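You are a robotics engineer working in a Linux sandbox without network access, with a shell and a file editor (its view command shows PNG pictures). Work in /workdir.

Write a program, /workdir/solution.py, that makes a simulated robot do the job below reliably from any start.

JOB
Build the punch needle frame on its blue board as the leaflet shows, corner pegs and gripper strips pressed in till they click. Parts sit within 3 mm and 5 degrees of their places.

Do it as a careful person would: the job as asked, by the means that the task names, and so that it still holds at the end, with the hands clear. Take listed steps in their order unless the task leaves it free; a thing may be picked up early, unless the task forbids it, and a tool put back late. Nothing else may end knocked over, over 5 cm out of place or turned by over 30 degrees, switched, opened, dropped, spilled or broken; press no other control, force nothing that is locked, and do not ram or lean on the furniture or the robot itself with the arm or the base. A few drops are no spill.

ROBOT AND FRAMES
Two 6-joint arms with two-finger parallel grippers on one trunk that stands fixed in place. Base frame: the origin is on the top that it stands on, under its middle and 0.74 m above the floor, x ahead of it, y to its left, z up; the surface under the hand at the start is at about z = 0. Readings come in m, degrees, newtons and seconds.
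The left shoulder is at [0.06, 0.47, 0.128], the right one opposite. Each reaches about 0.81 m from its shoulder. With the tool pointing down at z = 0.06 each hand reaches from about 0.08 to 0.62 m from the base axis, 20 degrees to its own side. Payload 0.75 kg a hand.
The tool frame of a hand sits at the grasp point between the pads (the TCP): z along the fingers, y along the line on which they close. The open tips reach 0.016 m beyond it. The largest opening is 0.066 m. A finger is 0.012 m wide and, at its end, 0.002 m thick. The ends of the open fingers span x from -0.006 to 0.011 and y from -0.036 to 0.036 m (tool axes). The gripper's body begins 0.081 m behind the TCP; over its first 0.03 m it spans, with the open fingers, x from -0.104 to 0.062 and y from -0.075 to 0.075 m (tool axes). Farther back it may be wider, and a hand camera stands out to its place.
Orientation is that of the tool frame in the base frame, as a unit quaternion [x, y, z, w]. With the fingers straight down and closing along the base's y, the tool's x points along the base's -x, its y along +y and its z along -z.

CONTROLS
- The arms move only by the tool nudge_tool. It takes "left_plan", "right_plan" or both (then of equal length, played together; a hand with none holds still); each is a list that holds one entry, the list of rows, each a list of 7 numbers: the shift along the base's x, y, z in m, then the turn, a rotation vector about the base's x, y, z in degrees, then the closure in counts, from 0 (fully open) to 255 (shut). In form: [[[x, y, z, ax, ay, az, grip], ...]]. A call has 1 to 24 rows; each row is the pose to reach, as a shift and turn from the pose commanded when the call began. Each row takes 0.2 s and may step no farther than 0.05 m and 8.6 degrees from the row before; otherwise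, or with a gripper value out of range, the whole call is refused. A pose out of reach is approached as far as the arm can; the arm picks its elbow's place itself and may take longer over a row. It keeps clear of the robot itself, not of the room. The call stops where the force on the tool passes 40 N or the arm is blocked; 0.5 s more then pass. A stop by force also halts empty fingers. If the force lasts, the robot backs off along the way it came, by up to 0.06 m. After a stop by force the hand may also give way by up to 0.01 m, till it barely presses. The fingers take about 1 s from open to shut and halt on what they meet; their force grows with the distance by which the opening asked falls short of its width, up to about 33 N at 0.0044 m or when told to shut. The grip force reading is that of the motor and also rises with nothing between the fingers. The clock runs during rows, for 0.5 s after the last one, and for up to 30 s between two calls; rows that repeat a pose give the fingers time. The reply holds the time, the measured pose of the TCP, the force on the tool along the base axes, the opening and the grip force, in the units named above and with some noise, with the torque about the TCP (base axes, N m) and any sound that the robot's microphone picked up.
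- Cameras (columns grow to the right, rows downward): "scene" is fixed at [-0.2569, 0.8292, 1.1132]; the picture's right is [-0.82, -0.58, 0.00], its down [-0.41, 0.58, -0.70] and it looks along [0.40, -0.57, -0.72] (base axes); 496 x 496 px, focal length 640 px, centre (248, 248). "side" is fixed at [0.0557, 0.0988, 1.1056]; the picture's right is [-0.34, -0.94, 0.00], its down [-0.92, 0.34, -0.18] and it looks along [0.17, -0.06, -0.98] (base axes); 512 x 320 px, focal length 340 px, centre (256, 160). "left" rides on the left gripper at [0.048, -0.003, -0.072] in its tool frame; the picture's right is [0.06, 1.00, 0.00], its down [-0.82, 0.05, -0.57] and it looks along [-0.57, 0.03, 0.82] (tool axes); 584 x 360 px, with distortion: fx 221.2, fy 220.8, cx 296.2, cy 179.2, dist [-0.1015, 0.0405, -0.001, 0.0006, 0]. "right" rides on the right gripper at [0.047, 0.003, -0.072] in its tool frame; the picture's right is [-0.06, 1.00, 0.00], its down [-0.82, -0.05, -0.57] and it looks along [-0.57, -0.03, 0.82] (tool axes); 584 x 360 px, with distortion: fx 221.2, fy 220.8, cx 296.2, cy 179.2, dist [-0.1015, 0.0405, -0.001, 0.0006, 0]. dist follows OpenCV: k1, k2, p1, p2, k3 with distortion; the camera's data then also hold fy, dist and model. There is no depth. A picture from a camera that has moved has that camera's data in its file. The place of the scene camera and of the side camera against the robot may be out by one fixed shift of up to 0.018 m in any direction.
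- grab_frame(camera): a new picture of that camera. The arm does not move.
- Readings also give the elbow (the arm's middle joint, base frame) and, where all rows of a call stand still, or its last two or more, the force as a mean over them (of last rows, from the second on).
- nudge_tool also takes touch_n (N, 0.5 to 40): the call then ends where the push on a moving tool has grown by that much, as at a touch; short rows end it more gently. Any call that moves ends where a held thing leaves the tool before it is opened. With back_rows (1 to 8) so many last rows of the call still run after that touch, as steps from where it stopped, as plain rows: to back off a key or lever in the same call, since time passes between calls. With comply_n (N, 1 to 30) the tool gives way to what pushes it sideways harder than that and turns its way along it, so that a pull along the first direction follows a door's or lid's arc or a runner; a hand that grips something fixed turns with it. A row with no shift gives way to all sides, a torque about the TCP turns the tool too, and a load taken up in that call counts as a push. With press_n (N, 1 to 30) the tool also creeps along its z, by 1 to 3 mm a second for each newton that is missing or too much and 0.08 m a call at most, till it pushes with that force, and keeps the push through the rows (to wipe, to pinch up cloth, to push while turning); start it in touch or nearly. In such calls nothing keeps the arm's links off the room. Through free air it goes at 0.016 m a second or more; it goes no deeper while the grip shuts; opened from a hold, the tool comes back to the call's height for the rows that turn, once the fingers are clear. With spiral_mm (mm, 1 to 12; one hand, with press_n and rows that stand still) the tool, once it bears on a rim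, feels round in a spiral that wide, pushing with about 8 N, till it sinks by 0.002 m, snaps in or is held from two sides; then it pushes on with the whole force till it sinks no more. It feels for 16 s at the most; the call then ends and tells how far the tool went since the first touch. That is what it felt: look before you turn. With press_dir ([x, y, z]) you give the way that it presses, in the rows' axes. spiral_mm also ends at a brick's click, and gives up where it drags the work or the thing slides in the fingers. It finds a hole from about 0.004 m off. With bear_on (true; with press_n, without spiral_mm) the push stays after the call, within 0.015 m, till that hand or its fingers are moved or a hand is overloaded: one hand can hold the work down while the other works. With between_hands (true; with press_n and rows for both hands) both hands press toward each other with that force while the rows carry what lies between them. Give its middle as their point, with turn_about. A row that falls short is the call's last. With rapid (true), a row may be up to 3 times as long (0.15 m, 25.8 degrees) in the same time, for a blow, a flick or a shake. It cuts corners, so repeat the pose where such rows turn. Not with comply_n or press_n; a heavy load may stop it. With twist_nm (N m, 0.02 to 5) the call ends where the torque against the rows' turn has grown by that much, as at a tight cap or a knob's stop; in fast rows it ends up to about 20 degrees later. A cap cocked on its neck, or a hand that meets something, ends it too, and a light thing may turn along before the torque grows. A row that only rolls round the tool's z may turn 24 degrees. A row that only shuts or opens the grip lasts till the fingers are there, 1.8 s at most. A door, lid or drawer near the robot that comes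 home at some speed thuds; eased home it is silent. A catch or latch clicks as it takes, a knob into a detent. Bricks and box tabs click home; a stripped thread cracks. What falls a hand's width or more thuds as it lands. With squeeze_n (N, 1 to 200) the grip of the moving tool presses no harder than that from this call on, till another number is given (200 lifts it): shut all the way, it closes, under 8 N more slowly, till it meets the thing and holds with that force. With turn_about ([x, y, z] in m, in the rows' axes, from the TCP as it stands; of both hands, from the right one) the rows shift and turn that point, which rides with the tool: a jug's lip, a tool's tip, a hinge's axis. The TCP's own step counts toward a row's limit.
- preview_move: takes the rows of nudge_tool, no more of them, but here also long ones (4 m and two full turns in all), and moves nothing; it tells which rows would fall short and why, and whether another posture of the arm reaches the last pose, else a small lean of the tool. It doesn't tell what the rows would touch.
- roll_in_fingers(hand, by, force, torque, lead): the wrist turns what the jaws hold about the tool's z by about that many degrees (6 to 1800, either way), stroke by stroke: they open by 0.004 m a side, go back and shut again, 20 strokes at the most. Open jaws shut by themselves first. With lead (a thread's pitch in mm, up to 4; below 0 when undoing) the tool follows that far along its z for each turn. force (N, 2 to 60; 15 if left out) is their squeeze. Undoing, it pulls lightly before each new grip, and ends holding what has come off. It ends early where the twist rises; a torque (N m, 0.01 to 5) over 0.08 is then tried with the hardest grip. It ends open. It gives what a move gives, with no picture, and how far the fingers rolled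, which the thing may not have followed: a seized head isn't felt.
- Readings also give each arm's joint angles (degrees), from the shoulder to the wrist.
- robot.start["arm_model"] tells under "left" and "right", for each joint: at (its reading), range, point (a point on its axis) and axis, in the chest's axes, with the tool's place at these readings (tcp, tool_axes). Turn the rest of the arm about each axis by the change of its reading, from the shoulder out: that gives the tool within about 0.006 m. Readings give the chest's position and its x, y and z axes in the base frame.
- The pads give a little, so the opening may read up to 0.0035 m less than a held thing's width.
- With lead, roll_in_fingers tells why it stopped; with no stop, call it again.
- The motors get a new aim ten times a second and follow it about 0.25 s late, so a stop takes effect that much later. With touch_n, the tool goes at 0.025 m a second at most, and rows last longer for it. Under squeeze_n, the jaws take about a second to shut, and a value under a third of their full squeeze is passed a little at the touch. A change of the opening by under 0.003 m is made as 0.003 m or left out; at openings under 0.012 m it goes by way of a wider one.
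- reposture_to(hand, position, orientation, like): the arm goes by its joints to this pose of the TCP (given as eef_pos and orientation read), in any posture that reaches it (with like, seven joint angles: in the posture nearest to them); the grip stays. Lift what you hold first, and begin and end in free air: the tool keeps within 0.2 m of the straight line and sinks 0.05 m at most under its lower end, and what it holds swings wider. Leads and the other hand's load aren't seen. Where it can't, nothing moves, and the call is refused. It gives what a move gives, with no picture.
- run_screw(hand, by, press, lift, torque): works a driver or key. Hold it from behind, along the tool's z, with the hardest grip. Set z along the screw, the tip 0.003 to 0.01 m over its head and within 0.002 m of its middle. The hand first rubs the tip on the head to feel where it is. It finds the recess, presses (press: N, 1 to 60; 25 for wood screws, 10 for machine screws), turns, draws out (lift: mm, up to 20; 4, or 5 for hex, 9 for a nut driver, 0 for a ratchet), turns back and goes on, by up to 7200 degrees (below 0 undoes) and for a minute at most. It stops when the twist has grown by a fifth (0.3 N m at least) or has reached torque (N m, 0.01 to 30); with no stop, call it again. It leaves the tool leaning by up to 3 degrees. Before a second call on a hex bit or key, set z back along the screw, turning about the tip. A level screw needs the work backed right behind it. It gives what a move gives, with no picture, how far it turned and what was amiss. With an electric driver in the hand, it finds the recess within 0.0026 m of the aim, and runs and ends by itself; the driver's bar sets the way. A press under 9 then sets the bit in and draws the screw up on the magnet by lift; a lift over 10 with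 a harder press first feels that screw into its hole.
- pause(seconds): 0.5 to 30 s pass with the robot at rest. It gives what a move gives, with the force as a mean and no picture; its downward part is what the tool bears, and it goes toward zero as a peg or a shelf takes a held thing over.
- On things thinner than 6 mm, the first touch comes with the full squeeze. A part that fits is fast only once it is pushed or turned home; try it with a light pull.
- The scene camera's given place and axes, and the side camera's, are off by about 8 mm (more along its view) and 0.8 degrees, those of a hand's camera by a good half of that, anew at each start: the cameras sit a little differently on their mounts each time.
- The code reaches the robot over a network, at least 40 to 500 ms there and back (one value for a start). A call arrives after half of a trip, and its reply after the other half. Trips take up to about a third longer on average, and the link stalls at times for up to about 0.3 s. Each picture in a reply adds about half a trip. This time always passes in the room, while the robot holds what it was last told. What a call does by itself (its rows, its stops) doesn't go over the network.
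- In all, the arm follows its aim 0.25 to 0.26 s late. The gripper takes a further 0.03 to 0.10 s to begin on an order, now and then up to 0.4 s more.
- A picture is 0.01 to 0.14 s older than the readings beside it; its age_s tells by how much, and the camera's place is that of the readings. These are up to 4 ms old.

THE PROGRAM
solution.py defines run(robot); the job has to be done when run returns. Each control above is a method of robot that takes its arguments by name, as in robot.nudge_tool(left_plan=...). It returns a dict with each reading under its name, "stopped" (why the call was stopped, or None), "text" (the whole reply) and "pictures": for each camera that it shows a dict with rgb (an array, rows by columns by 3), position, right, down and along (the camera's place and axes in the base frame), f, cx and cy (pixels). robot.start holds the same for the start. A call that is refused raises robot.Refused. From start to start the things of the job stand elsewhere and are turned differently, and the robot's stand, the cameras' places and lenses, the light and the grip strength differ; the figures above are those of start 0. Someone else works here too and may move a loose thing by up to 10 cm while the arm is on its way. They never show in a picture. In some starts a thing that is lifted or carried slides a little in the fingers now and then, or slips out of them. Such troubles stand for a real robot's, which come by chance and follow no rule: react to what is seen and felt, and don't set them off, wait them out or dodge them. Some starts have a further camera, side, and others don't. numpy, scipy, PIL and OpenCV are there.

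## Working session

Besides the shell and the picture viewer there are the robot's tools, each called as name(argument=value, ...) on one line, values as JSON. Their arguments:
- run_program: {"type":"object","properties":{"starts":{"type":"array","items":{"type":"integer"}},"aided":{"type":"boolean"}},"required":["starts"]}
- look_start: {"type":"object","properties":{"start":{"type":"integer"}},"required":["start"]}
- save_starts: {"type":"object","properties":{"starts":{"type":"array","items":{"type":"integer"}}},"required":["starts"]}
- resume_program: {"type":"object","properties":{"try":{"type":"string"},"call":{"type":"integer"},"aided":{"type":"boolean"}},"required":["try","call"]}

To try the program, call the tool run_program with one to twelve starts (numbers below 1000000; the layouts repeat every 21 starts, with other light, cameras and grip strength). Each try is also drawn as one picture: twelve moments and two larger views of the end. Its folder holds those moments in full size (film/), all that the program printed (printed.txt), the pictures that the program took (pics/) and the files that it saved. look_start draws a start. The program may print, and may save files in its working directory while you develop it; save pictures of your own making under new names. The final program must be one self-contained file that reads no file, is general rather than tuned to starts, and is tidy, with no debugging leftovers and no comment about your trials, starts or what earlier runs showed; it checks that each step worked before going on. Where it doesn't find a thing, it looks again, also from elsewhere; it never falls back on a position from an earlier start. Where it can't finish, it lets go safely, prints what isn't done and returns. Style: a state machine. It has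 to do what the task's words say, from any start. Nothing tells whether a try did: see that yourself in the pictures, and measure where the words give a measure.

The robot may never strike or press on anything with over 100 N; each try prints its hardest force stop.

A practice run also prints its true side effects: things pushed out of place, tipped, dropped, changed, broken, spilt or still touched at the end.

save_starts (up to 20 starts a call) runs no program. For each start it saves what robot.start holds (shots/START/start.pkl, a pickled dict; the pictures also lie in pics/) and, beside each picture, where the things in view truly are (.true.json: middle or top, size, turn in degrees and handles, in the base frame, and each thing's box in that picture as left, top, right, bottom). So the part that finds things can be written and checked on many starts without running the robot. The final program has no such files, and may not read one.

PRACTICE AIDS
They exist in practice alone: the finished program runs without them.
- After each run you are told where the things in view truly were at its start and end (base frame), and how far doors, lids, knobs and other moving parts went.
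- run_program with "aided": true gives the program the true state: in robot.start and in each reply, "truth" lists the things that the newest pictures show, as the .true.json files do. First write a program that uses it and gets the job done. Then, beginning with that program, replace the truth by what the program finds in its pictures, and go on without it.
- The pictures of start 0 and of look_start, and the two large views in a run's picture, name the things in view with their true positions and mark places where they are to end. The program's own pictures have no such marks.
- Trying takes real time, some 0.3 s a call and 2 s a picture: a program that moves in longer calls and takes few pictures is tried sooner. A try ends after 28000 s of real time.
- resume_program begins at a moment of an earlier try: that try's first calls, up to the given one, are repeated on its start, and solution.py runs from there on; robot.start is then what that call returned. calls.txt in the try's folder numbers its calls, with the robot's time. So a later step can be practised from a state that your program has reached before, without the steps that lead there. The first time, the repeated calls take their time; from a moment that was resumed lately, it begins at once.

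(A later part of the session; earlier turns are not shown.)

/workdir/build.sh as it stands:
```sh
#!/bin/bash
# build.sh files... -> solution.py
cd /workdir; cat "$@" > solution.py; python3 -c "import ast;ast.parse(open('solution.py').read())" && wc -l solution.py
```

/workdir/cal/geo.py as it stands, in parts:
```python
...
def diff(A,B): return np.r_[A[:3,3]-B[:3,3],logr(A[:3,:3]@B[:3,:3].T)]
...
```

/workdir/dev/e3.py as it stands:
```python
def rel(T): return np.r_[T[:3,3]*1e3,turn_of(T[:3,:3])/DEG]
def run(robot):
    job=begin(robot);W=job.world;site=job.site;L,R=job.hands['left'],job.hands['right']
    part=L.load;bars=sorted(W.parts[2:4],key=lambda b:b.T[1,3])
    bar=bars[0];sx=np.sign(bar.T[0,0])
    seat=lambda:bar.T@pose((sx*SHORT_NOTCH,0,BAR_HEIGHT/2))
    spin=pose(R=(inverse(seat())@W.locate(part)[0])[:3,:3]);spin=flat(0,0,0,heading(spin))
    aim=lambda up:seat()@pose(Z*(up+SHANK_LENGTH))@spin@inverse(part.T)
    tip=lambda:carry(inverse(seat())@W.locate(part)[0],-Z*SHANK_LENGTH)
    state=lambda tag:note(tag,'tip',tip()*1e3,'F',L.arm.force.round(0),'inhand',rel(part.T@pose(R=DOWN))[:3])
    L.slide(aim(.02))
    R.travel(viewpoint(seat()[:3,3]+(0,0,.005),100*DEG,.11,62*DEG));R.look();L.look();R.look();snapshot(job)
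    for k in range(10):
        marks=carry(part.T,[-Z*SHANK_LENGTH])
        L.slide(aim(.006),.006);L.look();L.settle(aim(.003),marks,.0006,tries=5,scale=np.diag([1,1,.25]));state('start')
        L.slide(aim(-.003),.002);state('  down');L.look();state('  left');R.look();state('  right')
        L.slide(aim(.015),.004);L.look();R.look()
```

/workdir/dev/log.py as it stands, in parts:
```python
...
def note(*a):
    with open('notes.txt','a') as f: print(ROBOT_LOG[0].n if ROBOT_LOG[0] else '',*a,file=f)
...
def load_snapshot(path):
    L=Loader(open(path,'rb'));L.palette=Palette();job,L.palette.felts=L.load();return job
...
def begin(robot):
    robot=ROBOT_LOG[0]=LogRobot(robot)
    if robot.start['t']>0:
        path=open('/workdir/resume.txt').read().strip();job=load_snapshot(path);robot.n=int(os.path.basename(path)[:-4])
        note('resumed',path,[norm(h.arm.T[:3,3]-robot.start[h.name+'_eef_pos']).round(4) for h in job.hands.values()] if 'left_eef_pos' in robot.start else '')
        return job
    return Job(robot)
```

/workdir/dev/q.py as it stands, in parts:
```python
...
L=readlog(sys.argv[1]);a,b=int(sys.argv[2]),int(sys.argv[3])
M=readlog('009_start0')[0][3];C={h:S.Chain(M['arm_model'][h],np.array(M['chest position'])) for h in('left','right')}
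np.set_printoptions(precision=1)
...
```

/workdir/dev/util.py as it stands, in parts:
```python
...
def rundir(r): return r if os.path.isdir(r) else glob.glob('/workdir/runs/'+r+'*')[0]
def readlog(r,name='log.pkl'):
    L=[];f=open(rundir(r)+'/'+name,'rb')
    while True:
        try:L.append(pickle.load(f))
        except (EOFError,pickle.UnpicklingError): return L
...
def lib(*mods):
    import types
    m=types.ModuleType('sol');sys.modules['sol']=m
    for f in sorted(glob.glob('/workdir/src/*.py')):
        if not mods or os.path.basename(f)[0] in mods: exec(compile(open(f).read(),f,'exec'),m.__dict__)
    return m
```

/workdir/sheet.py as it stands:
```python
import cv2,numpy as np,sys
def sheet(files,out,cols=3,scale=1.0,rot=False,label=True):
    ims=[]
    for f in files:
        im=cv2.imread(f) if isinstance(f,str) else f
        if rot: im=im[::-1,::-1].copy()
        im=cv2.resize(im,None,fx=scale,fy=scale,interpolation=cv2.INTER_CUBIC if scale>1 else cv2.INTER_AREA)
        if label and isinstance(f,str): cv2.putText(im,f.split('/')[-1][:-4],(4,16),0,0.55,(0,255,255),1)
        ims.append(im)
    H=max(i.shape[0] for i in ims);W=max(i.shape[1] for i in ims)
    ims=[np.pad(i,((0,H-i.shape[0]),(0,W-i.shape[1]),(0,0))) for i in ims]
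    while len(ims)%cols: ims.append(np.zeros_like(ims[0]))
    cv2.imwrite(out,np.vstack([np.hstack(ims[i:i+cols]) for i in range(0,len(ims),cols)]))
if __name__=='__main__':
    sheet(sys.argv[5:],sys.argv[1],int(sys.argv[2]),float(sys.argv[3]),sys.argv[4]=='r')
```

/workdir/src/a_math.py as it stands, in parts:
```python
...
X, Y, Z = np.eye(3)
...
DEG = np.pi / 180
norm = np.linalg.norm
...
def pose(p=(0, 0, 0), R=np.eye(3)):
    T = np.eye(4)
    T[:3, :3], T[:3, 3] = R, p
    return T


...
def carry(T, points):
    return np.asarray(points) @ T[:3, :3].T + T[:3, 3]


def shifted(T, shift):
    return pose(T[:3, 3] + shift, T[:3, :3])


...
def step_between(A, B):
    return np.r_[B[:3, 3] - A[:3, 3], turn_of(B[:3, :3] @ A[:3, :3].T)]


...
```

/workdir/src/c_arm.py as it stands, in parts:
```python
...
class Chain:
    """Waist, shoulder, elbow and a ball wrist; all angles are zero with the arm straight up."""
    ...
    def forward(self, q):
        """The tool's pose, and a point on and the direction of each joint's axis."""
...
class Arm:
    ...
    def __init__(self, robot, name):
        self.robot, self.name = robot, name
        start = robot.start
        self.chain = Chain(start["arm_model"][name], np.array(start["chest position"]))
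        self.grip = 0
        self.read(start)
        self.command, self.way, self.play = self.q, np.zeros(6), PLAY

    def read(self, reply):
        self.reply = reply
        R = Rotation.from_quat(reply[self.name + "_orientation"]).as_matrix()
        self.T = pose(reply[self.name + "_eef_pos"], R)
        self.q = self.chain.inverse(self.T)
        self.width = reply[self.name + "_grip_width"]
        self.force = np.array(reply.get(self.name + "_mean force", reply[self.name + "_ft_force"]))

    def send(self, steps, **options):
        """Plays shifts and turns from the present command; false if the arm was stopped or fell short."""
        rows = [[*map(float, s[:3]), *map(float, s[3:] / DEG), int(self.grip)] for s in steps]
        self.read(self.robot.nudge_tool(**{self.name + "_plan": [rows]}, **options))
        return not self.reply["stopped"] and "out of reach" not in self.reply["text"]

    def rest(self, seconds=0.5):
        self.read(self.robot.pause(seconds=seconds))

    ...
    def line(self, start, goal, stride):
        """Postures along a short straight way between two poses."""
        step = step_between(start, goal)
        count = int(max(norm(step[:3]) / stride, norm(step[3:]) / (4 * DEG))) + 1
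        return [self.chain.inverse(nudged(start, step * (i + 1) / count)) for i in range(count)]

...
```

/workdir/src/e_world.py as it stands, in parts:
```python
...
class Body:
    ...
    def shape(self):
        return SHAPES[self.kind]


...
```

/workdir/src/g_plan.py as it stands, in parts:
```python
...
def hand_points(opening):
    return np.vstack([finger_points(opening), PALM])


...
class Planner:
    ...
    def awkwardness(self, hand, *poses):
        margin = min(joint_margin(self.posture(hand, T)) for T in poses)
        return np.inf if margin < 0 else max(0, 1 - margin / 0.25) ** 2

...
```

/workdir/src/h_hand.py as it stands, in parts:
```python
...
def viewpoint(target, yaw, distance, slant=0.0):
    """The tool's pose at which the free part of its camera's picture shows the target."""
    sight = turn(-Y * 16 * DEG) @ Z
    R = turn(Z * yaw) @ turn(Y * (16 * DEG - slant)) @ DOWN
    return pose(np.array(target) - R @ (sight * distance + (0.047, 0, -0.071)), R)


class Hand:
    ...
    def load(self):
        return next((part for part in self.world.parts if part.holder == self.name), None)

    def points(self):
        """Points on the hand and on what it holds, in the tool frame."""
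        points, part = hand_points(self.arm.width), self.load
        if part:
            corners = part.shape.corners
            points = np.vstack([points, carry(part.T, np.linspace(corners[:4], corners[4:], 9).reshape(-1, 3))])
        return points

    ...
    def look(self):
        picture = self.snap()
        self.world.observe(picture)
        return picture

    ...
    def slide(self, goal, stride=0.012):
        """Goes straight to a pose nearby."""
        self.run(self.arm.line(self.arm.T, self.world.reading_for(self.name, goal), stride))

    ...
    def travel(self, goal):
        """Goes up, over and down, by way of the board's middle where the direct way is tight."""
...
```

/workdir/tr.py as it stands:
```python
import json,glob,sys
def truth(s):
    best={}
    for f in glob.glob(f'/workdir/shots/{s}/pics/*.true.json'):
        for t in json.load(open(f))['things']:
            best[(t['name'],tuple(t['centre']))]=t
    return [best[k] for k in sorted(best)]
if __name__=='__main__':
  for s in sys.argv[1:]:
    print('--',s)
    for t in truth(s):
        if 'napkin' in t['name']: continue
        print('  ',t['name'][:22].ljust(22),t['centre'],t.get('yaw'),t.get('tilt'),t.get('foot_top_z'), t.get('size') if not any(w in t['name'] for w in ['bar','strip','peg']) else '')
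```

resume_program(try="runs/017_start30", call=324)

```text
start 30: the program crashed; ended at 471 s after 2 calls; force stops 0; side effects: frame peg is still touched; picture: runs/019_start30/film.png
truly, at the start (base frame, m): long frame bar middle [0.195, 0.379, 0.02], turned -100.0 degrees; short frame bar middle [0.307, 0.385, 0.02], turned -90.0 degrees; short frame bar middle [0.382, 0.385, 0.02], turned -90.0 degrees; long gripper strip middle [0.177, -0.134, 0.015], turned -141.0 degrees; long gripper strip middle [0.275, -0.14, 0.015], turned -90.0 degrees; short gripper strip middle [0.096, 0.024, 0.007], turned 117.0 degrees; short gripper strip middle [0.416, -0.123, 0.015], turned -51.0 degrees; corner peg middle [0.215, -0.225, 0.017], turned 97.0 degrees; corner peg middle [0.146, -0.29, 0.009], turned -49.0 degrees; corner peg middle [0.317, -0.225, 0.017], turned -120.0 degrees; corner peg middle [0.435, -0.257, 0.017], turned -135.0 degrees; long frame bar middle [0.401, 0.094, 0.02], turned 100.0 degrees; frame kit board middle [0.317, 0.105, 0.016], turned -90.0 degrees; frame leaflet middle [0.611, 0.11, 0.133], turned -97.0 degrees; cream napkin middle [0.327, -0.442, 0.022], its own corners [[0.408, -0.372, 0.001], [0.369, -0.493, 0.001], [0.342, -0.557, 0.001], [0.297, -0.387, 0.045]], 24% lying open
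truly, at the end (base frame, m): long frame bar middle [0.216, 0.122, 0.02], turned -90.0 degrees; short frame bar middle [0.297, 0.223, 0.02], turned -179.0 degrees; short frame bar middle [0.295, 0.023, 0.02], turned -179.0 degrees; long gripper strip middle [0.177, -0.134, 0.015], turned -141.0 degrees; long gripper strip middle [0.275, -0.14, 0.015], turned -90.0 degrees; short gripper strip middle [0.096, 0.024, 0.007], turned 117.0 degrees; short gripper strip middle [0.416, -0.123, 0.015], turned -51.0 degrees; corner peg middle [0.378, 0.021, 0.07], turned 77.0 degrees; corner peg middle [0.146, -0.29, 0.009], turned -49.0 degrees; corner peg middle [0.322, -0.22, 0.017], turned -31.0 degrees; corner peg middle [0.44, -0.253, 0.017], turned -47.0 degrees; long frame bar middle [0.376, 0.124, 0.02], turned 90.0 degrees; frame kit board middle [0.317, 0.105, 0.016], turned -90.0 degrees; frame leaflet middle [0.611, 0.11, 0.133], turned -97.0 degrees; cream napkin middle [0.327, -0.442, 0.022], its own corners [[0.408, -0.372, 0.001], [0.369, -0.493, 0.001], [0.342, -0.557, 0.001], [0.297, -0.387, 0.045]], 24% lying open
Traceback (most recent call last):
  File "solution.py", line 1607, in run
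    R.travel(viewpoint(seat()[:3,3]+(0,0,.005),100*DEG,.11,62*DEG));R.look();L.look();R.look();snapshot(job)
    ~~~~~~~~^^^^^^^^^^^^^^^^^^^^^^^^^^^^^^^^^^^^^^^^^^^^^^^^^^^^^^^
  File "solution.py", line 1449, in travel
    self.run(arm.line(arm.T, reading(start), 0.02) + route[1:] + arm.line(reading(end), reading(goal), 0.02))
    ~~~~~~~~^^^^^^^^^^^^^^^^^^^^^^^^^^^^^^^^^^^^^^^^^^^^^^^^^^^^^^^^^^^^^^^^^^^^^^^^^^^^^^^^^^^^^^^^^^^^^^^^^
  File "solution.py", line 1411, in run
    raise Setback(f"the {self.name} arm was stopped: {self.arm.reply['stopped']}")
<run_path>.Setback: the right arm was stopped: None
```

```bash
cd /workdir/dev; cat ../runs/019*/notes.txt | cut -c1-220 | awk 'NR<22 || !/look/'
```

```text
324 resumed /workdir/runs/017_start30/snap/324.pkl [np.float64(0.0002), np.float64(0.0002)]
```

```bash
cd /workdir; python3 - <<'E'
s=open('dev/e3.py').read()
s=s.replace("R.travel(viewpoint(seat()[:3,3]+(0,0,.005),100*DEG,.11,62*DEG));","""V=[(job.planner.awkwardness('right',T)+abs(y-90)/200-s/60+d*5,y,s,d,T) for y in range(-180,180,15) for s in (-65,-55,-45,45,55,65) for d in (.12,.15,.18) for T in [viewpoint(seat()[:3,3]+(0,0,.005),y*DEG,d,s*DEG)] if carry(T,hand_points(.03))[:,2].min()>.04 and norm(carry(T,hand_points(.03))[:,None]-carry(L.T,L.points()),axis=2).min()>.035]
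    V.sort(key=lambda v:v[0]);note([v[:4] for v in V[:5]]);R.travel(V[0][4]);""")
open('dev/e3.py','w').write(s)
E
./build.sh src/*.py dev/log.py dev/e3.py
```

```text
1613 solution.py
```

resume_program(try="runs/017_start30", call=324)

```text
start 30: the program crashed; ended at 467 s after 1 calls; force stops 0; side effects: frame peg is still touched; picture: runs/020_start30/film.png
truly, at the start (base frame, m): long frame bar middle [0.195, 0.379, 0.02], turned -100.0 degrees; short frame bar middle [0.307, 0.385, 0.02], turned -90.0 degrees; short frame bar middle [0.382, 0.385, 0.02], turned -90.0 degrees; long gripper strip middle [0.177, -0.134, 0.015], turned -141.0 degrees; long gripper strip middle [0.275, -0.14, 0.015], turned -90.0 degrees; short gripper strip middle [0.096, 0.024, 0.007], turned 117.0 degrees; short gripper strip middle [0.416, -0.123, 0.015], turned -51.0 degrees; corner peg middle [0.215, -0.225, 0.017], turned 97.0 degrees; corner peg middle [0.146, -0.29, 0.009], turned -49.0 degrees; corner peg middle [0.317, -0.225, 0.017], turned -120.0 degrees; corner peg middle [0.435, -0.257, 0.017], turned -135.0 degrees; long frame bar middle [0.401, 0.094, 0.02], turned 100.0 degrees; frame kit board middle [0.317, 0.105, 0.016], turned -90.0 degrees; frame leaflet middle [0.611, 0.11, 0.133], turned -97.0 degrees; cream napkin middle [0.327, -0.442, 0.022], its own corners [[0.408, -0.372, 0.001], [0.369, -0.493, 0.001], [0.342, -0.557, 0.001], [0.297, -0.387, 0.045]], 24% lying open
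truly, at the end (base frame, m): long frame bar middle [0.216, 0.122, 0.02], turned -90.0 degrees; short frame bar middle [0.297, 0.223, 0.02], turned -179.0 degrees; short frame bar middle [0.295, 0.023, 0.02], turned -179.0 degrees; long gripper strip middle [0.177, -0.134, 0.015], turned -141.0 degrees; long gripper strip middle [0.275, -0.14, 0.015], turned -90.0 degrees; short gripper strip middle [0.096, 0.024, 0.007], turned 117.0 degrees; short gripper strip middle [0.416, -0.123, 0.015], turned -51.0 degrees; corner peg middle [0.377, 0.022, 0.07], turned 77.0 degrees; corner peg middle [0.146, -0.29, 0.009], turned -49.0 degrees; corner peg middle [0.322, -0.22, 0.017], turned -30.0 degrees; corner peg middle [0.44, -0.254, 0.017], turned -45.0 degrees; long frame bar middle [0.376, 0.124, 0.02], turned 90.0 degrees; frame kit board middle [0.317, 0.105, 0.016], turned -90.0 degrees; cream napkin middle [0.327, -0.442, 0.022], its own corners [[0.408, -0.372, 0.001], [0.369, -0.493, 0.001], [0.342, -0.557, 0.001], [0.297, -0.387, 0.045]], 24% lying open; frame leaflet middle [0.611, 0.11, 0.133], turned -97.0 degrees
Traceback (most recent call last):
  File "solution.py", line 1608, in run
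    V.sort(key=lambda v:v[0]);note([v[:4] for v in V[:5]]);R.travel(V[0][4]);R.look();L.look();R.look();snapshot(job)
                                                                    ~^^^
IndexError: list index out of range
```

```bash
cd /workdir/dev; cat ../runs/020*/notes.txt | cut -c1-220 | awk 'NR<16 || !/look/'
```

```text
324 resumed /workdir/runs/017_start30/snap/324.pkl [np.float64(0.0002), np.float64(0.0002)]
325 []
```

```bash
cd /workdir/dev; export OMP_NUM_THREADS=1; cat >> util.py <<'E'
def snap(path):
    """library + dev log helpers, and the job of a snapshot (no robot)"""
    S=lib();exec(compile(open('/workdir/dev/log.py').read(),'log.py','exec'),S.__dict__)
    r,n=path.split(':');return S,S.load_snapshot(f'{rundir(r)}/snap/{n}.pkl')
E
cat > t9.py <<'E'
from util import *
S,job=snap('017:324');globals().update({k:v for k,v in S.__dict__.items() if k[0]!='_'})
W=job.world;L,R=job.hands['left'],job.hands['right'];tgt=np.array([.376,.024,.037])
LT=shifted(L.T,Z*0.)
out=[]
for y in range(-180,180,15):
  for s in (-75,-65,-55,-45,45,55,65):
    for d in (.12,.15,.18,.22,.26):
        T=viewpoint(tgt,y*DEG,d,s*DEG);P=carry(T,hand_points(.03))
        out.append((job.planner.awkwardness('right',T),y,s,d,P[:,2].min(),norm(P[:,None]-carry(LT,L.points()),axis=2).min(),*T[:3,3]))
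out=np.array(out);ok=out[np.isfinite(out[:,0])&(out[:,4]>.035)&(out[:,5]>.02)];print(ok[np.argsort(ok[:,3]+ok[:,0]*.05)][:15])
E
python3 t9.py
```

```text
[[   0.    -15.     65.      0.15    0.07    0.02    0.33    0.04    0.09]
 [   0.     30.     65.      0.15    0.07    0.02    0.33   -0.      0.09]
 [   0.    -90.    -45.      0.18    0.04    0.04    0.38   -0.06    0.09]
 [   0.   -180.    -45.      0.18    0.04    0.05    0.29    0.02    0.09]
 [   0.    -75.    -45.      0.18    0.04    0.04    0.4    -0.06    0.09]
 [   0.    -60.    -45.      0.18    0.04    0.04    0.42   -0.05    0.09]
 [   0.    -15.     65.      0.18    0.09    0.03    0.3     0.04    0.1 ]
 [   0.   -165.    -45.      0.18    0.04    0.04    0.29    0.      0.09]
 [   0.     15.     65.      0.18    0.09    0.02    0.3     0.      0.1 ]
 [   0.     30.     65.      0.18    0.09    0.03    0.31   -0.02    0.1 ]
 [   0.      0.     65.      0.18    0.09    0.03    0.3     0.02    0.1 ]
 [   0.    165.    -45.      0.18    0.04    0.04    0.29    0.05    0.09]
 [   0.02 -150.    -45.      0.18    0.04    0.04    0.3    -0.02    0.09]
 [   0.04   75.     65.      0.18    0.09    0.02    0.36   -0.05    0.1 ]
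 [   0.29  -45.    -45.      0.18    0.04    0.03    0.44   -0.04    0.09]]
```

```bash
cd /workdir; python3 - <<'E'
s=open('dev/e3.py').read()
a=s.index("V=[(job");b=s.index("R.look();L.look();R.look();snapshot")
s=s[:a]+"R.travel(viewpoint(seat()[:3,3]+(0,0,.005),-80*DEG,.19,-47*DEG));"+s[b:]
open('dev/e3.py','w').write(s)
E
./build.sh src/*.py dev/log.py dev/e3.py
```

```text
1612 solution.py
```

resume_program(try="runs/017_start30", call=324)

```text
start 30: the program ran to its end; ended at 652 s after 175 calls; force stops 0; side effects: frame peg is still touched; picture: runs/021_start30/film.png
truly, at the start (base frame, m): long frame bar middle [0.195, 0.379, 0.02], turned -100.0 degrees; short frame bar middle [0.307, 0.385, 0.02], turned -90.0 degrees; short frame bar middle [0.382, 0.385, 0.02], turned -90.0 degrees; long gripper strip middle [0.177, -0.134, 0.015], turned -141.0 degrees; long gripper strip middle [0.275, -0.14, 0.015], turned -90.0 degrees; short gripper strip middle [0.096, 0.024, 0.007], turned 117.0 degrees; short gripper strip middle [0.416, -0.123, 0.015], turned -51.0 degrees; corner peg middle [0.215, -0.225, 0.017], turned 97.0 degrees; corner peg middle [0.146, -0.29, 0.009], turned -49.0 degrees; corner peg middle [0.317, -0.225, 0.017], turned -120.0 degrees; corner peg middle [0.435, -0.257, 0.017], turned -135.0 degrees; long frame bar middle [0.401, 0.094, 0.02], turned 100.0 degrees; frame kit board middle [0.317, 0.105, 0.016], turned -90.0 degrees; frame leaflet middle [0.611, 0.11, 0.133], turned -97.0 degrees; cream napkin middle [0.327, -0.442, 0.022], its own corners [[0.408, -0.372, 0.001], [0.369, -0.493, 0.001], [0.342, -0.557, 0.001], [0.297, -0.387, 0.045]], 24% lying open
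truly, at the end (base frame, m): long frame bar middle [0.21, 0.118, 0.022], turned -86.0 degrees; short frame bar middle [0.281, 0.222, 0.042], turned -176.0 degrees; short frame bar middle [0.292, 0.023, 0.047], turned -176.0 degrees; long gripper strip middle [0.177, -0.134, 0.015], turned -141.0 degrees; long gripper strip middle [0.275, -0.14, 0.015], turned -90.0 degrees; short gripper strip middle [0.096, 0.024, 0.007], turned 117.0 degrees; short gripper strip middle [0.416, -0.123, 0.015], turned -51.0 degrees; corner peg middle [0.366, 0.025, 0.086], turned 26.0 degrees; corner peg middle [0.146, -0.29, 0.009], turned -49.0 degrees; corner peg middle [0.329, -0.206, 0.017], turned -30.0 degrees; corner peg middle [0.451, -0.243, 0.017], turned -45.0 degrees; long frame bar middle [0.364, 0.127, 0.062], turned 93.0 degrees; frame kit board middle [0.317, 0.105, 0.016], turned -90.0 degrees; frame leaflet middle [0.611, 0.11, 0.133], turned -97.0 degrees; cream napkin middle [0.327, -0.442, 0.022], its own corners [[0.408, -0.372, 0.001], [0.369, -0.493, 0.001], [0.342, -0.557, 0.001], [0.297, -0.387, 0.045]], 24% lying open
```

```bash
cd /workdir/dev; cat ../runs/021*/notes.txt | cut -c1-220 | awk 'NR<16 || !/look/'
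```

```text
324 resumed /workdir/runs/017_start30/snap/324.pkl [np.float64(0.0002), np.float64(0.0002)]
329   look r 9h:0.89 0:1.00 4:0.93 1:0.72 2:0.96 7:1.00 8:0.66 3:0.25
331   look l 9h:0.93 0:1.00 4:0.79 1:0.78 2:0.99 3:0.90
333   look r 9h:0.89 0:1.00 1:0.87 7:1.00 8:0.64 4:0.94 3:0.27 2:0.98
336   look l 9h:0.71 0:1.00 1:0.50 4:0.77 2:0.99 3:0.93
337 start tip [-0.32  0.51  3.19] F [  8. -12.   1.] inhand [ 3.11 -0.09 17.91]
338   down tip [ 0.28 -0.19  0.66] F [  8. -12.   1.] inhand [ 3.11 -0.09 17.91]
340   look l 9h:0.86 0:1.00 4:0.81 1:0.28 2:0.98 3:0.93
340   left tip [0.62 1.25 0.9 ] F [  8. -12.   0.] inhand [ 3.12 -0.09 17.91]
342   look r 9h:0.94 0:1.00 4:0.90 1:0.85 7:1.00 8:0.68 2:0.95
342   right tip [ 1.08 -3.28  1.58] F [ 4. -5. -1.] inhand [ 3.51 -0.94 17.71]
345   look l 0:1.00 4:0.90 1:0.84 2:1.00 3:0.81 9h:0.75
347   look r 9h:0.96 0:1.00 4:0.89 1:0.87 7:1.00 8:0.65 2:0.90 3:0.25
350   look l 0:1.00 4:0.96 1:0.71 2:0.98 9h:0.77
355 start tip [-0.6   1.51  1.87] F [-1.  1.  4.] inhand [ 3.07 -0.32 17.72]
356   down tip [-0.28  1.7   1.57] F [-3.  6.  5.] inhand [ 3.07 -0.32 17.72]
358   left tip [0.04 2.45 1.54] F [-3.  5.  5.] inhand [ 3.08 -0.32 17.7 ]
360   right tip [-0.13  1.06  1.41] F [-5.  7.  4.] inhand [ 3.   -0.33 17.78]
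373 start tip [-0.91  1.02 -1.81] F [ 6. -8. -1.] inhand [ 3.01 -0.33 17.68]
374   down tip [-0.29  0.48 -4.14] F [  8. -13.   1.] inhand [ 3.01 -0.33 17.68]
376   left tip [ 0.76  0.49 -3.94] F [  7. -12.   0.] inhand [ 3.02 -0.33 17.65]
378   right tip [ 0.26  0.03 -4.54] F [  7. -10.   0.] inhand [ 1.19  0.95 18.64]
391 start tip [0.23 0.3  0.99] F [ 2. -4.  7.] inhand [ 3.23 -0.08 17.35]
392   down tip [ 1.44 -2.25  4.62] F [  8. -14.   0.] inhand [ 3.23 -0.08 17.35]
394   left tip [ 1.97 -2.15  4.92] F [  8. -12.   0.] inhand [ 3.28 -0.05 17.34]
396   right tip [ 1.47 -3.01  4.7 ] F [  8. -11.   0.] inhand [ 3.13 -0.06 17.62]
405 start tip [0.48 0.21 4.02] F [ 1. -2. -3.] inhand [ 3.12 -0.08 17.68]
406   down tip [ 0.74 -1.85  1.48] F [ 2. -3. -2.] inhand [ 3.12 -0.08 17.68]
408   left tip [ 1.15 -0.98  2.09] F [ 2. -1. -2.] inhand [ 3.14 -0.07 17.69]
410   right tip [ 0.72 -2.07  2.26] F [ 2. -2. -2.] inhand [ 3.05 -0.08 17.8 ]
423 start tip [-1.02 -0.52 -0.04] F [-6.  8. -1.] inhand [ 3.05 -0.07 17.86]
424   down tip [ 0.37 -0.99 -0.39] F [ 3. -7. -1.] inhand [ 3.05 -0.07 17.86]
426   left tip [ 0.79 -0.19 -0.  ] F [ 4. -7. -0.] inhand [ 3.07 -0.07 17.87]
428   right tip [ 0.67 -1.5   0.47] F [ 4. -6. -1.] inhand [ 2.97 -0.4  17.55]
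437 start tip [-0.54  0.08  2.98] F [-4.  5. -3.] inhand [ 2.97 -0.08 17.95]
438   down tip [ -0.44   0.48 -11.63] F [ 2. -3.  6.] inhand [ 2.97 -0.08 17.95]
440   left tip [  0.03   0.16 -11.83] F [ 2. -4.  7.] inhand [ 2.97 -0.08 17.92]
442   right tip [ -0.06  -0.19 -12.67] F [ 2. -3.  7.] inhand [ 2.74 -0.06 18.28]
453 start tip [0.16 0.1  3.7 ] F [  9. -13.  -1.] inhand [ 2.74 -0.06 18.27]
454   down tip [ -2.     2.46 -10.05] F [-8. 12. -2.] inhand [ 2.74 -0.06 18.27]
456   left tip [-2.85 -1.77 -6.4 ] F [-6. 10. -2.] inhand [ 2.74 -0.06 18.26]
458   right tip [  0.01  -1.02 -11.13] F [-6. 10. -2.] inhand [ 2.65 -0.04 18.34]
471 start tip [ 1.02 -0.38 -3.14] F [-0.  2.  0.] inhand [ 2.65 -0.04 18.33]
472   down tip [ 0.35  1.79 -2.06] F [-6. 11. -4.] inhand [ 2.65 -0.04 18.33]
474   left tip [-0.47 -1.77 -4.66] F [-6. 11. -3.] inhand [ 2.65 -0.04 18.31]
476   right tip [-0.51 -0.2  -7.49] F [-5. 10. -3.] inhand [ 2.4   0.55 18.87]
489 start tip [0.73 0.56 0.77] F [-6. 10. -3.] inhand [ 2.88  0.2  18.83]
490   down tip [ 0.07 -0.98  0.91] F [  9. -14.  -1.] inhand [ 2.88  0.2  18.83]
492   left tip [-2.17 -0.32 -0.34] F [  7. -14.  -1.] inhand [ 3.02  0.21 18.77]
494   right tip [-0.72  0.13 -5.85] F [  7. -13.  -1.] inhand [ 2.9   0.22 18.98]
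```

```bash
cd /workdir/dev; export OMP_NUM_THREADS=1; python3 lk.py 021 360 -s 2 ; cp ../v/a.png ../v/b.png; python3 lk.py 021 358 426 -s 6 -c 240,70,370,190; python3 - <<'E'
import cv2,numpy as np
a=cv2.imread('/workdir/v/a.png');b=cv2.imread('/workdir/v/b.png');w=max(a.shape[1],b.shape[1])
P=lambda i:np.pad(i,((0,0),(0,w-i.shape[1]),(0,0)))
cv2.imwrite('/workdir/v/a.png',np.vstack([P(b),P(a)]))
E
```

```text
(no output)
```

View /workdir/v/a.png

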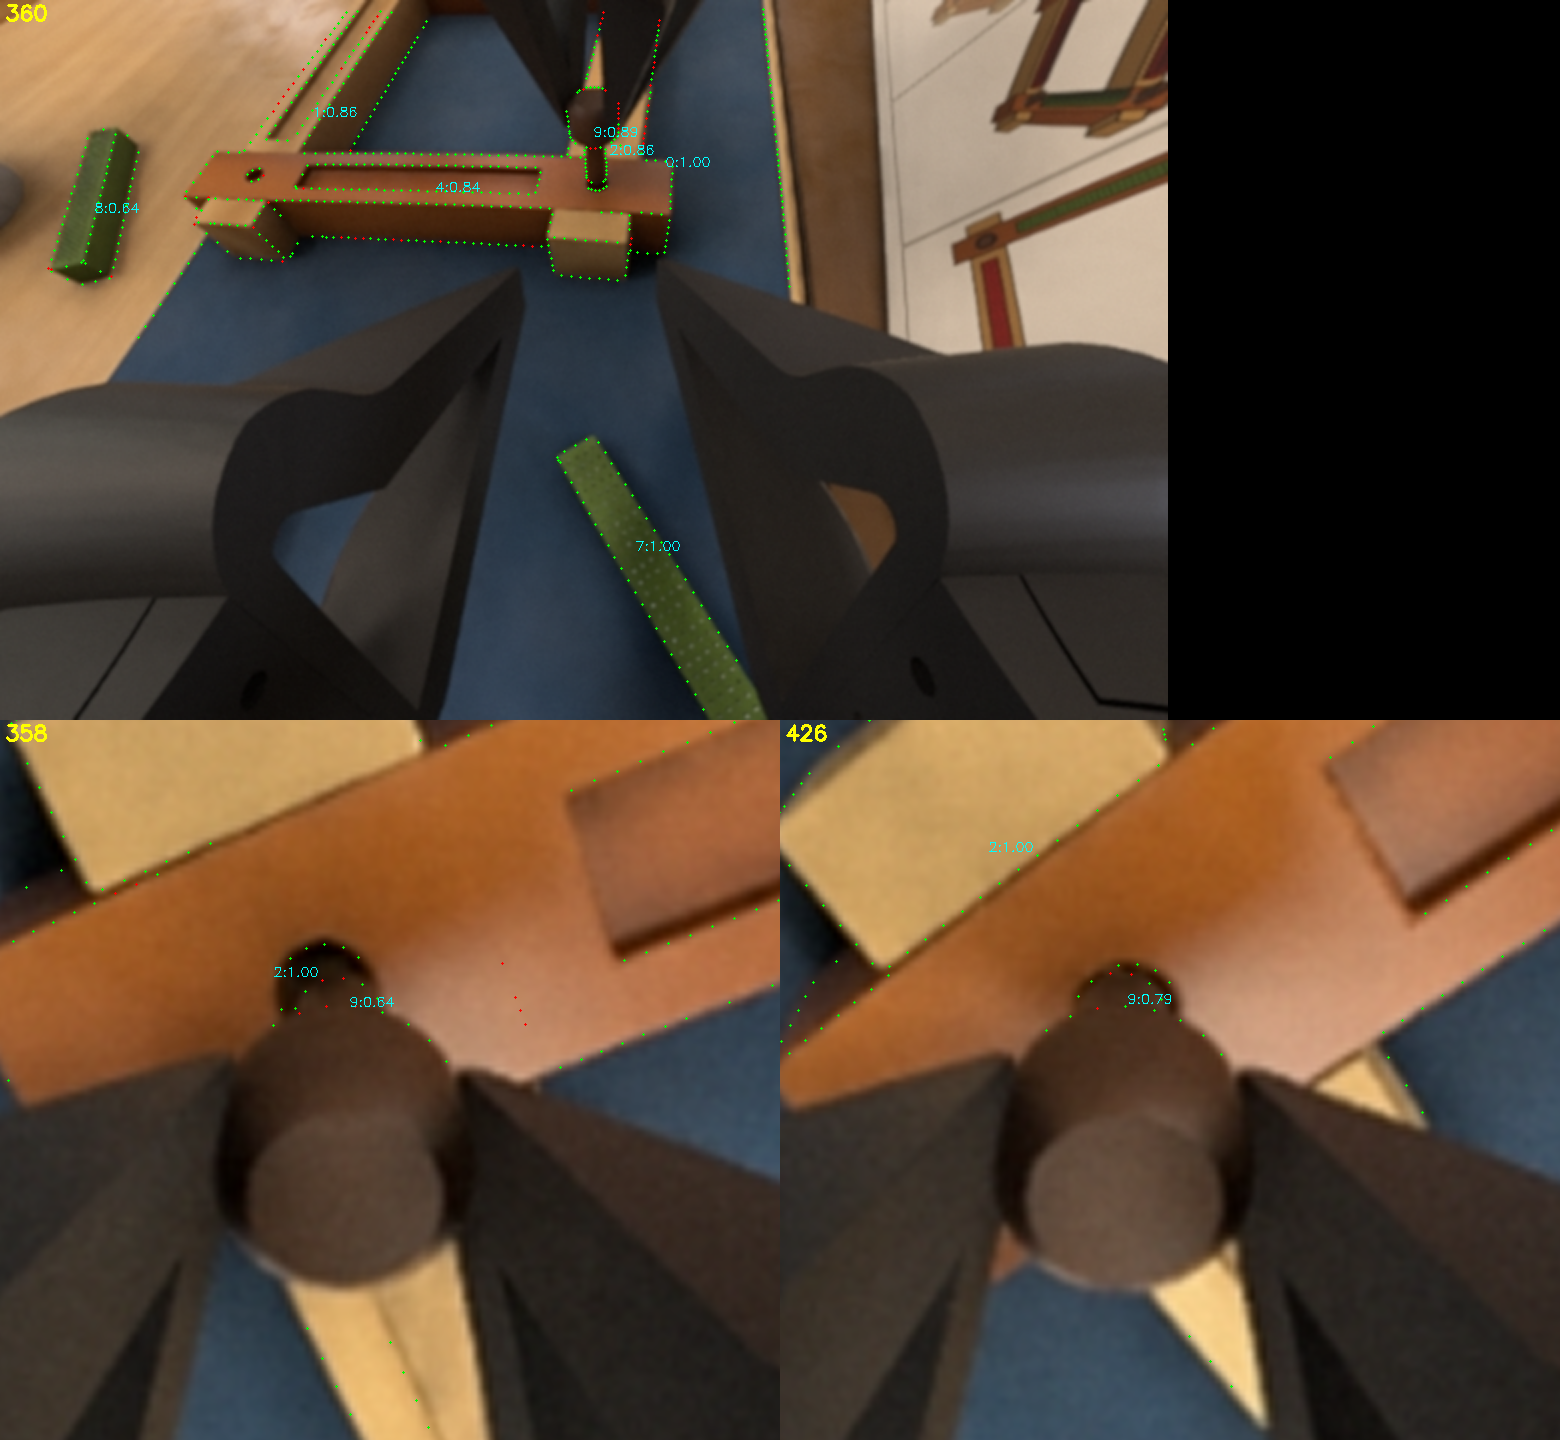

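```bash
cd /workdir; cat > dev/e4.py <<'E'
def run(robot):
    job=begin(robot);W=job.world;L=job.hands['left'];a=L.arm
    L.slide(shifted(L.T,Z*.05));C=[a.command.copy()];c0=C[0].copy();q0=a.q.copy();out=[]
    def go(tag,d,n=1):
        o=a.chain.forward(C[0])[0];a.send([step_between(o,a.chain.forward(C[0]+d*DEG*(i+1)/n)[0]) for i in range(n)]);C[0]=C[0]+d*DEG
        out.append((tag,(C[0]-c0)/DEG,(a.q-q0)/DEG,a.q,a.force,a.reply['left_ft_torque'],a.reply['t']))
    E=np.eye(6)
    for j,st,n in ((2,.25,8),(4,.25,6),(0,.12,6),(1,.3,9)):
        for s,k in ((-1,n),(1,2*n),(-1,2*n),(1,n)):
            for _ in range(k): go(j,E[j]*st*s)
    for n in (1,1,8,8):
        for d in (2.5,-5,2.5): go(10+n,E[1]*d,n)
    pickle.dump(out,open('id.pkl','wb'))
E
./build.sh src/*.py dev/log.py dev/e4.py
```

```text
1608 solution.py
```

resume_program(try="runs/017_start30", call=324)

```text
start 30: the program ran to its end; ended at 650 s after 187 calls; force stops 0; side effects: frame peg is still touched; picture: runs/022_start30/film.png
truly, at the start (base frame, m): long frame bar middle [0.195, 0.379, 0.02], turned -100.0 degrees; short frame bar middle [0.307, 0.385, 0.02], turned -90.0 degrees; short frame bar middle [0.382, 0.385, 0.02], turned -90.0 degrees; long gripper strip middle [0.177, -0.134, 0.015], turned -141.0 degrees; long gripper strip middle [0.275, -0.14, 0.015], turned -90.0 degrees; short gripper strip middle [0.096, 0.024, 0.007], turned 117.0 degrees; short gripper strip middle [0.416, -0.123, 0.015], turned -51.0 degrees; corner peg middle [0.215, -0.225, 0.017], turned 97.0 degrees; corner peg middle [0.146, -0.29, 0.009], turned -49.0 degrees; corner peg middle [0.317, -0.225, 0.017], turned -120.0 degrees; corner peg middle [0.435,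 -0.257, 0.017], turned -135.0 degrees; long frame bar middle [0.401, 0.094, 0.02], turned 100.0 degrees; frame kit board middle [0.317, 0.105, 0.016], turned -90.0 degrees; frame leaflet middle [0.611, 0.11, 0.133], turned -97.0 degrees; cream napkin middle [0.327, -0.442, 0.022], its own corners [[0.408, -0.372, 0.001], [0.369, -0.493, 0.001], [0.342, -0.557, 0.001], [0.297, -0.387, 0.045]], 24% lying open
truly, at the end (base frame, m): long frame bar middle [0.216, 0.122, 0.02], turned -90.0 degrees; short frame bar middle [0.297, 0.223, 0.02], turned -179.0 degrees; short frame bar middle [0.295, 0.023, 0.02], turned -179.0 degrees; long gripper strip middle [0.177, -0.134, 0.015], turned -141.0 degrees; long gripper strip middle [0.275, -0.14, 0.015], turned -90.0 degrees; short gripper strip middle [0.096, 0.024, 0.007], turned 117.0 degrees; short gripper strip middle [0.416, -0.123, 0.015], turned -51.0 degrees; corner peg middle [0.378, 0.018, 0.102], turned 76.0 degrees; corner peg middle [0.146, -0.29, 0.009], turned -49.0 degrees; corner peg middle [0.322, -0.22, 0.017], turned -29.0 degrees; corner peg middle [0.44, -0.254, 0.017], turned -45.0 degrees; long frame bar middle [0.376, 0.124, 0.02], turned 90.0 degrees; frame kit board middle [0.317, 0.105, 0.016], turned -90.0 degrees; cream napkin middle [0.327, -0.442, 0.022], its own corners [[0.408, -0.372, 0.001], [0.369, -0.493, 0.001], [0.342, -0.557, 0.001], [0.297, -0.387, 0.045]], 24% lying open; frame leaflet middle [0.611, 0.11, 0.133], turned -97.0 degrees
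```

```bash
cd /workdir/dev; cat > t10.py <<'E'
from util import *
import matplotlib;matplotlib.use('Agg');import matplotlib.pyplot as plt
S=lib('a','b','c');M=readlog('009_start0')[0][3];C=S.Chain(M['arm_model']['left'],np.array(M['chest position']))
O=pickle.load(open(rundir(sys.argv[1])+'/id.pkl','rb'));c=np.array([o[1] for o in O]);q=np.array([o[2] for o in O]);tau=[]
for o in O:
    T,p,ax=C.forward(o[3]);tau.append(np.cross(ax,T[:3,3]-p)@o[4]+ax@o[5])
tau=np.array(tau);F=np.array([o[4] for o in O]);M=np.array([o[5] for o in O])
f,A=plt.subplots(6,1,figsize=(13,11))
for a,j in zip(A,(0,1,2,4)): a.plot(c[:,j],'.-');a.plot(q[:,j],'.-');a.plot(-tau[:,j]/2,'-',lw=.7);a.set_ylabel(f'j{j}');a.grid()
A[4].plot(F);A[5].plot(M);plt.tight_layout();plt.savefig('/workdir/v/a.png',dpi=100)
E
python3 t10.py 022
```

```text
Traceback (most recent call last):
  File "/workdir/dev/t10.py", line 2, in <module>
    import matplotlib;matplotlib.use('Agg');import matplotlib.pyplot as plt
    ^^^^^^^^^^^^^^^^^
ModuleNotFoundError: No module named 'matplotlib'
```

```bash
cd /workdir/dev; cat >> util.py <<'E'
def plot(panels,path='/workdir/v/a.png',w=1400,h=190):
    """panels: list of (title,[series])"""
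    col=[(200,80,0),(0,110,255),(0,160,0),(0,0,200),(160,0,160),(90,90,90)];ims=[]
    for t,ss in panels:
        im=np.full((h,w,3),255,np.uint8);lo=min(np.min(s) for s in ss);hi=max(np.max(s) for s in ss)+1e-9;n=max(len(s) for s in ss)
        Y=lambda v:int(h-8-(v-lo)/(hi-lo)*(h-16));X=lambda i:int(45+i*(w-55)/max(n-1,1))
        st=10**np.floor(np.log10((hi-lo)/2));st*=2 if (hi-lo)/st>10 else 1
        for v in np.arange(np.ceil(lo/st)*st,hi,st): cv2.line(im,(45,Y(v)),(w,Y(v)),(225,)*3);cv2.putText(im,'%g'%round(v,4),(0,Y(v)+4),0,.4,(0,0,0))
        for i in range(0,n,10 if n<300 else 50): cv2.line(im,(X(i),0),(X(i),h),(235,)*3);cv2.putText(im,str(i),(X(i),h-1),0,.3,(0,0,0))
        for s,c in zip(ss,col):
            P=np.array([(X(i),Y(v)) for i,v in enumerate(s)],np.int32);cv2.polylines(im,[P],False,c,1,cv2.LINE_AA)
            for p in P: cv2.circle(im,tuple(p),1,c,-1)
        cv2.putText(im,t,(50,14),0,.5,(0,0,0));ims.append(im)
    cv2.imwrite(path,np.vstack(ims))
E
sed -i '/matplotlib/d;/^f,A=/d;/^for a,j/d;/^A\[4\]/d' t10.py; echo "plot([(f'joint {j}: cmd blue, q orange, -tau/2 green',[c[:,j],q[:,j],-tau[:,j]/2]) for j in (0,1,2,4)]+[('F',list(F.T)),('M',list(M.T))])" >> t10.py; python3 t10.py 022
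```

```text
(no output)
```

View /workdir/v/a.png

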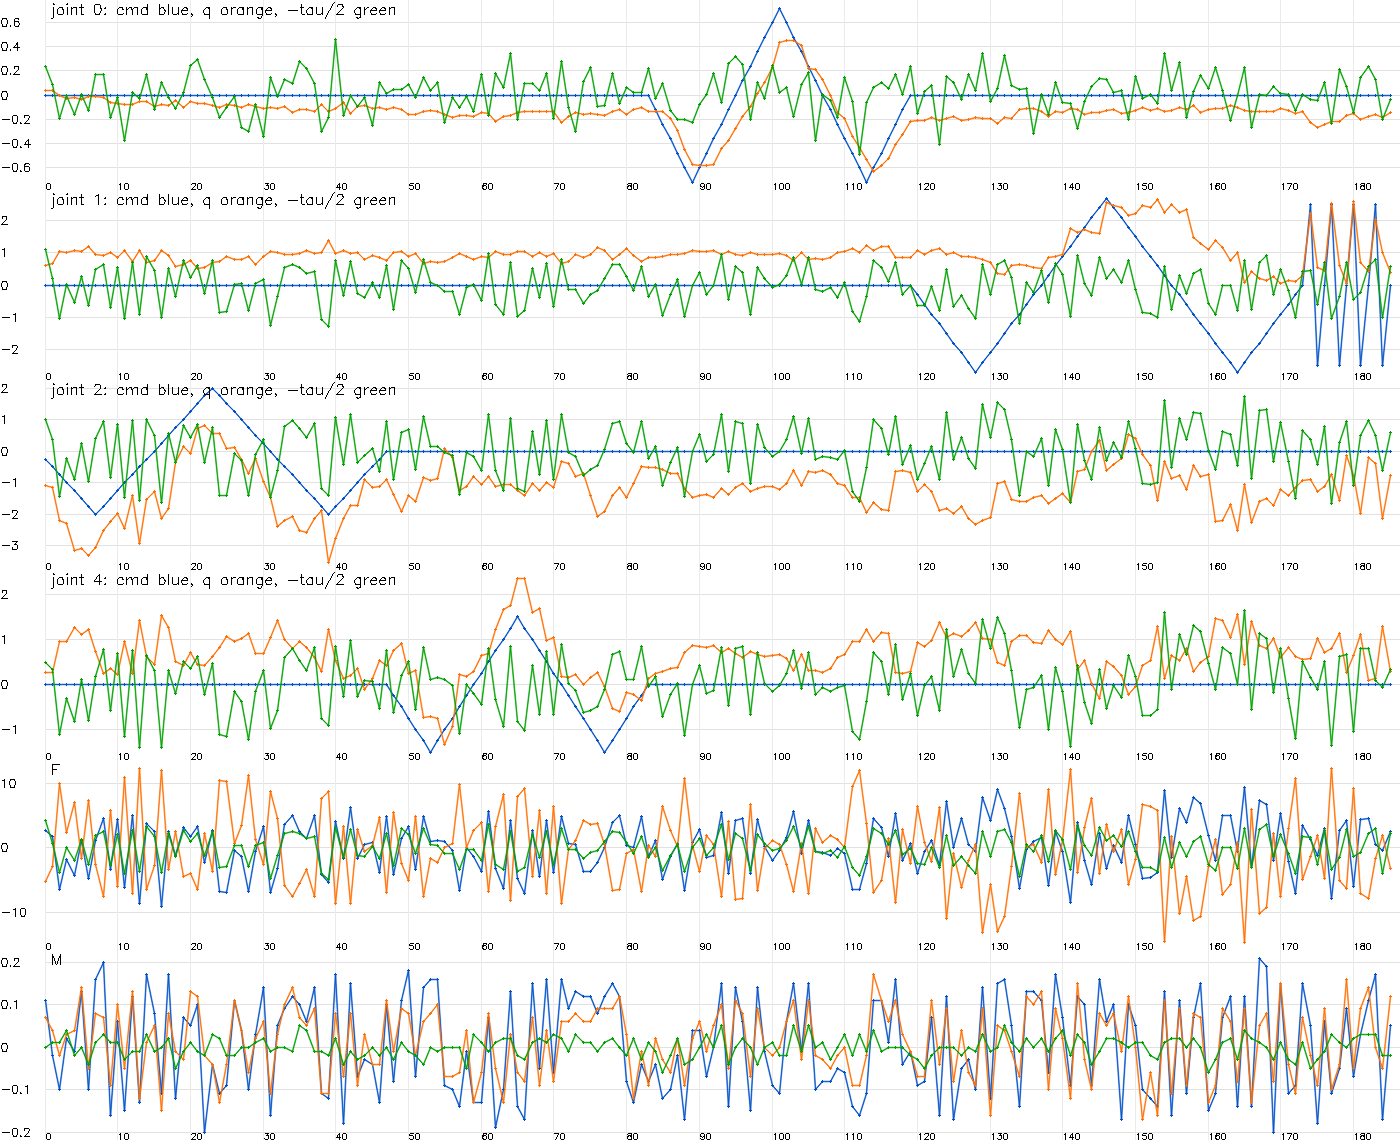

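```bash
cd /workdir; cat > dev/e4.py <<'E'
def run(robot):
    job=begin(robot);W=job.world;L=job.hands['left'];a=L.arm;out=[];rb=a.robot
    L.slide(shifted(L.T,Z*.03));T0=L.T
    for k,(x,y,yaw) in enumerate(((.38,.02,0),(.22,.02,0),(.38,.22,0),(.22,.22,0),(.3,.35,0))):
        if k: L.travel(pose((x,y,T0[2,3]),T0[:3,:3]))
        for mode in ('pause','nudge','pause'):
            for i in range(12):
                if mode=='pause': a.rest()
                else: a.send([np.zeros(6)])
                out.append((k,mode,a.q,a.T,a.force,a.reply['t']))
    r=rb.preview_move(left_plan=[[[0,0,0,0,0,0,255]]]);note(r['text'],list(r))
    pickle.dump(out,open('id.pkl','wb'))
E
./build.sh src/*.py dev/log.py dev/e4.py
cat > dev/t11.py <<'E'
from util import *
O=pickle.load(open(rundir(sys.argv[1])+'/id.pkl','rb'));k=np.array([o[0] for o in O]);q=np.array([o[2] for o in O])*180/np.pi
p=np.array([(o[3]@[.0035,0,.04,1])[:3] for o in O])*1e3;F=np.array([o[4] for o in O])
for i in set(k): q[k==i]-=q[k==i].mean(0);p[k==i]-=p[k==i].mean(0)
print(np.diff([o[5] for o in O])[:30])
plot([('q',list(q.T)),('tip',list(p.T)),('F',list(F.T))],h=250)
E
```

```text
1607 solution.py
```

resume_program(try="runs/017_start30", call=324)

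```text
start 30: the program ran to its end; ended at 679 s after 186 calls; force stops 0; side effects: frame peg is still touched; picture: runs/023_start30/film.png
truly, at the start (base frame, m): long frame bar middle [0.195, 0.379, 0.02], turned -100.0 degrees; short frame bar middle [0.307, 0.385, 0.02], turned -90.0 degrees; short frame bar middle [0.382, 0.385, 0.02], turned -90.0 degrees; long gripper strip middle [0.177, -0.134, 0.015], turned -141.0 degrees; long gripper strip middle [0.275, -0.14, 0.015], turned -90.0 degrees; short gripper strip middle [0.096, 0.024, 0.007], turned 117.0 degrees; short gripper strip middle [0.416, -0.123, 0.015], turned -51.0 degrees; corner peg middle [0.215, -0.225, 0.017], turned 97.0 degrees; corner peg middle [0.146, -0.29, 0.009], turned -49.0 degrees; corner peg middle [0.317, -0.225, 0.017], turned -120.0 degrees; corner peg middle [0.435, -0.257, 0.017], turned -135.0 degrees; long frame bar middle [0.401, 0.094, 0.02], turned 100.0 degrees; frame kit board middle [0.317, 0.105, 0.016], turned -90.0 degrees; frame leaflet middle [0.611, 0.11, 0.133], turned -97.0 degrees; cream napkin middle [0.327, -0.442, 0.022], its own corners [[0.408, -0.372, 0.001], [0.369, -0.493, 0.001], [0.342, -0.557, 0.001], [0.297, -0.387, 0.045]], 24% lying open
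truly, at the end (base frame, m): long frame bar middle [0.216, 0.122, 0.02], turned -90.0 degrees; short frame bar middle [0.297, 0.223, 0.02], turned -179.0 degrees; short frame bar middle [0.295, 0.023, 0.02], turned -179.0 degrees; long gripper strip middle [0.177, -0.134, 0.015], turned -141.0 degrees; long gripper strip middle [0.275, -0.14, 0.015], turned -90.0 degrees; short gripper strip middle [0.096, 0.024, 0.007], turned 117.0 degrees; short gripper strip middle [0.416, -0.123, 0.015], turned -51.0 degrees; corner peg middle [0.289, 0.351, 0.085], turned 76.0 degrees; corner peg middle [0.146, -0.29, 0.009], turned -49.0 degrees; corner peg middle [0.322, -0.22, 0.017], turned -29.0 degrees; corner peg middle [0.44, -0.254, 0.017], turned -45.0 degrees; long frame bar middle [0.376, 0.124, 0.02], turned 90.0 degrees; cream napkin middle [0.327, -0.442, 0.022], its own corners [[0.408, -0.372, 0.001], [0.369, -0.493, 0.001], [0.342, -0.557, 0.001], [0.297, -0.387, 0.045]], 24% lying open; frame kit board middle [0.317, 0.105, 0.016], turned -90.0 degrees; yellow t-shirt middle [0.286, 0.68, 0.032], its own corners (two of the hem, then the upper outer ends) [[0.29, 0.601, 0.001], [0.282, 0.673, 0.001], [0.384, 0.729, 0.001], [0.209, 0.625, 0.001]], the middle of its top edge [0.308, 0.764, 0.005], 20% lying open; frame leaflet middle [0.611, 0.11, 0.133], turned -97.0 degrees
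```

```bash
cd /workdir/dev; python3 t11.py 023; tail -12 ../runs/023*/notes.txt | cut -c1-300
```

```text
[1.2 1.3 1.2 1.2 1.2 1.2 1.2 1.2 1.2 1.2 1.2 0.9 1.  0.9 0.9 0.9 0.9 0.9 1.  0.9 0.9 0.9 1.  1.2 1.2 1.2 1.2 1.2 1.2 1.2]
324 resumed /workdir/runs/017_start30/snap/324.pkl [np.float64(0.0002), np.float64(0.0002)]
510 every row is in reach ['stopped', 'text', 'every row is in reach', 'pictures']
```

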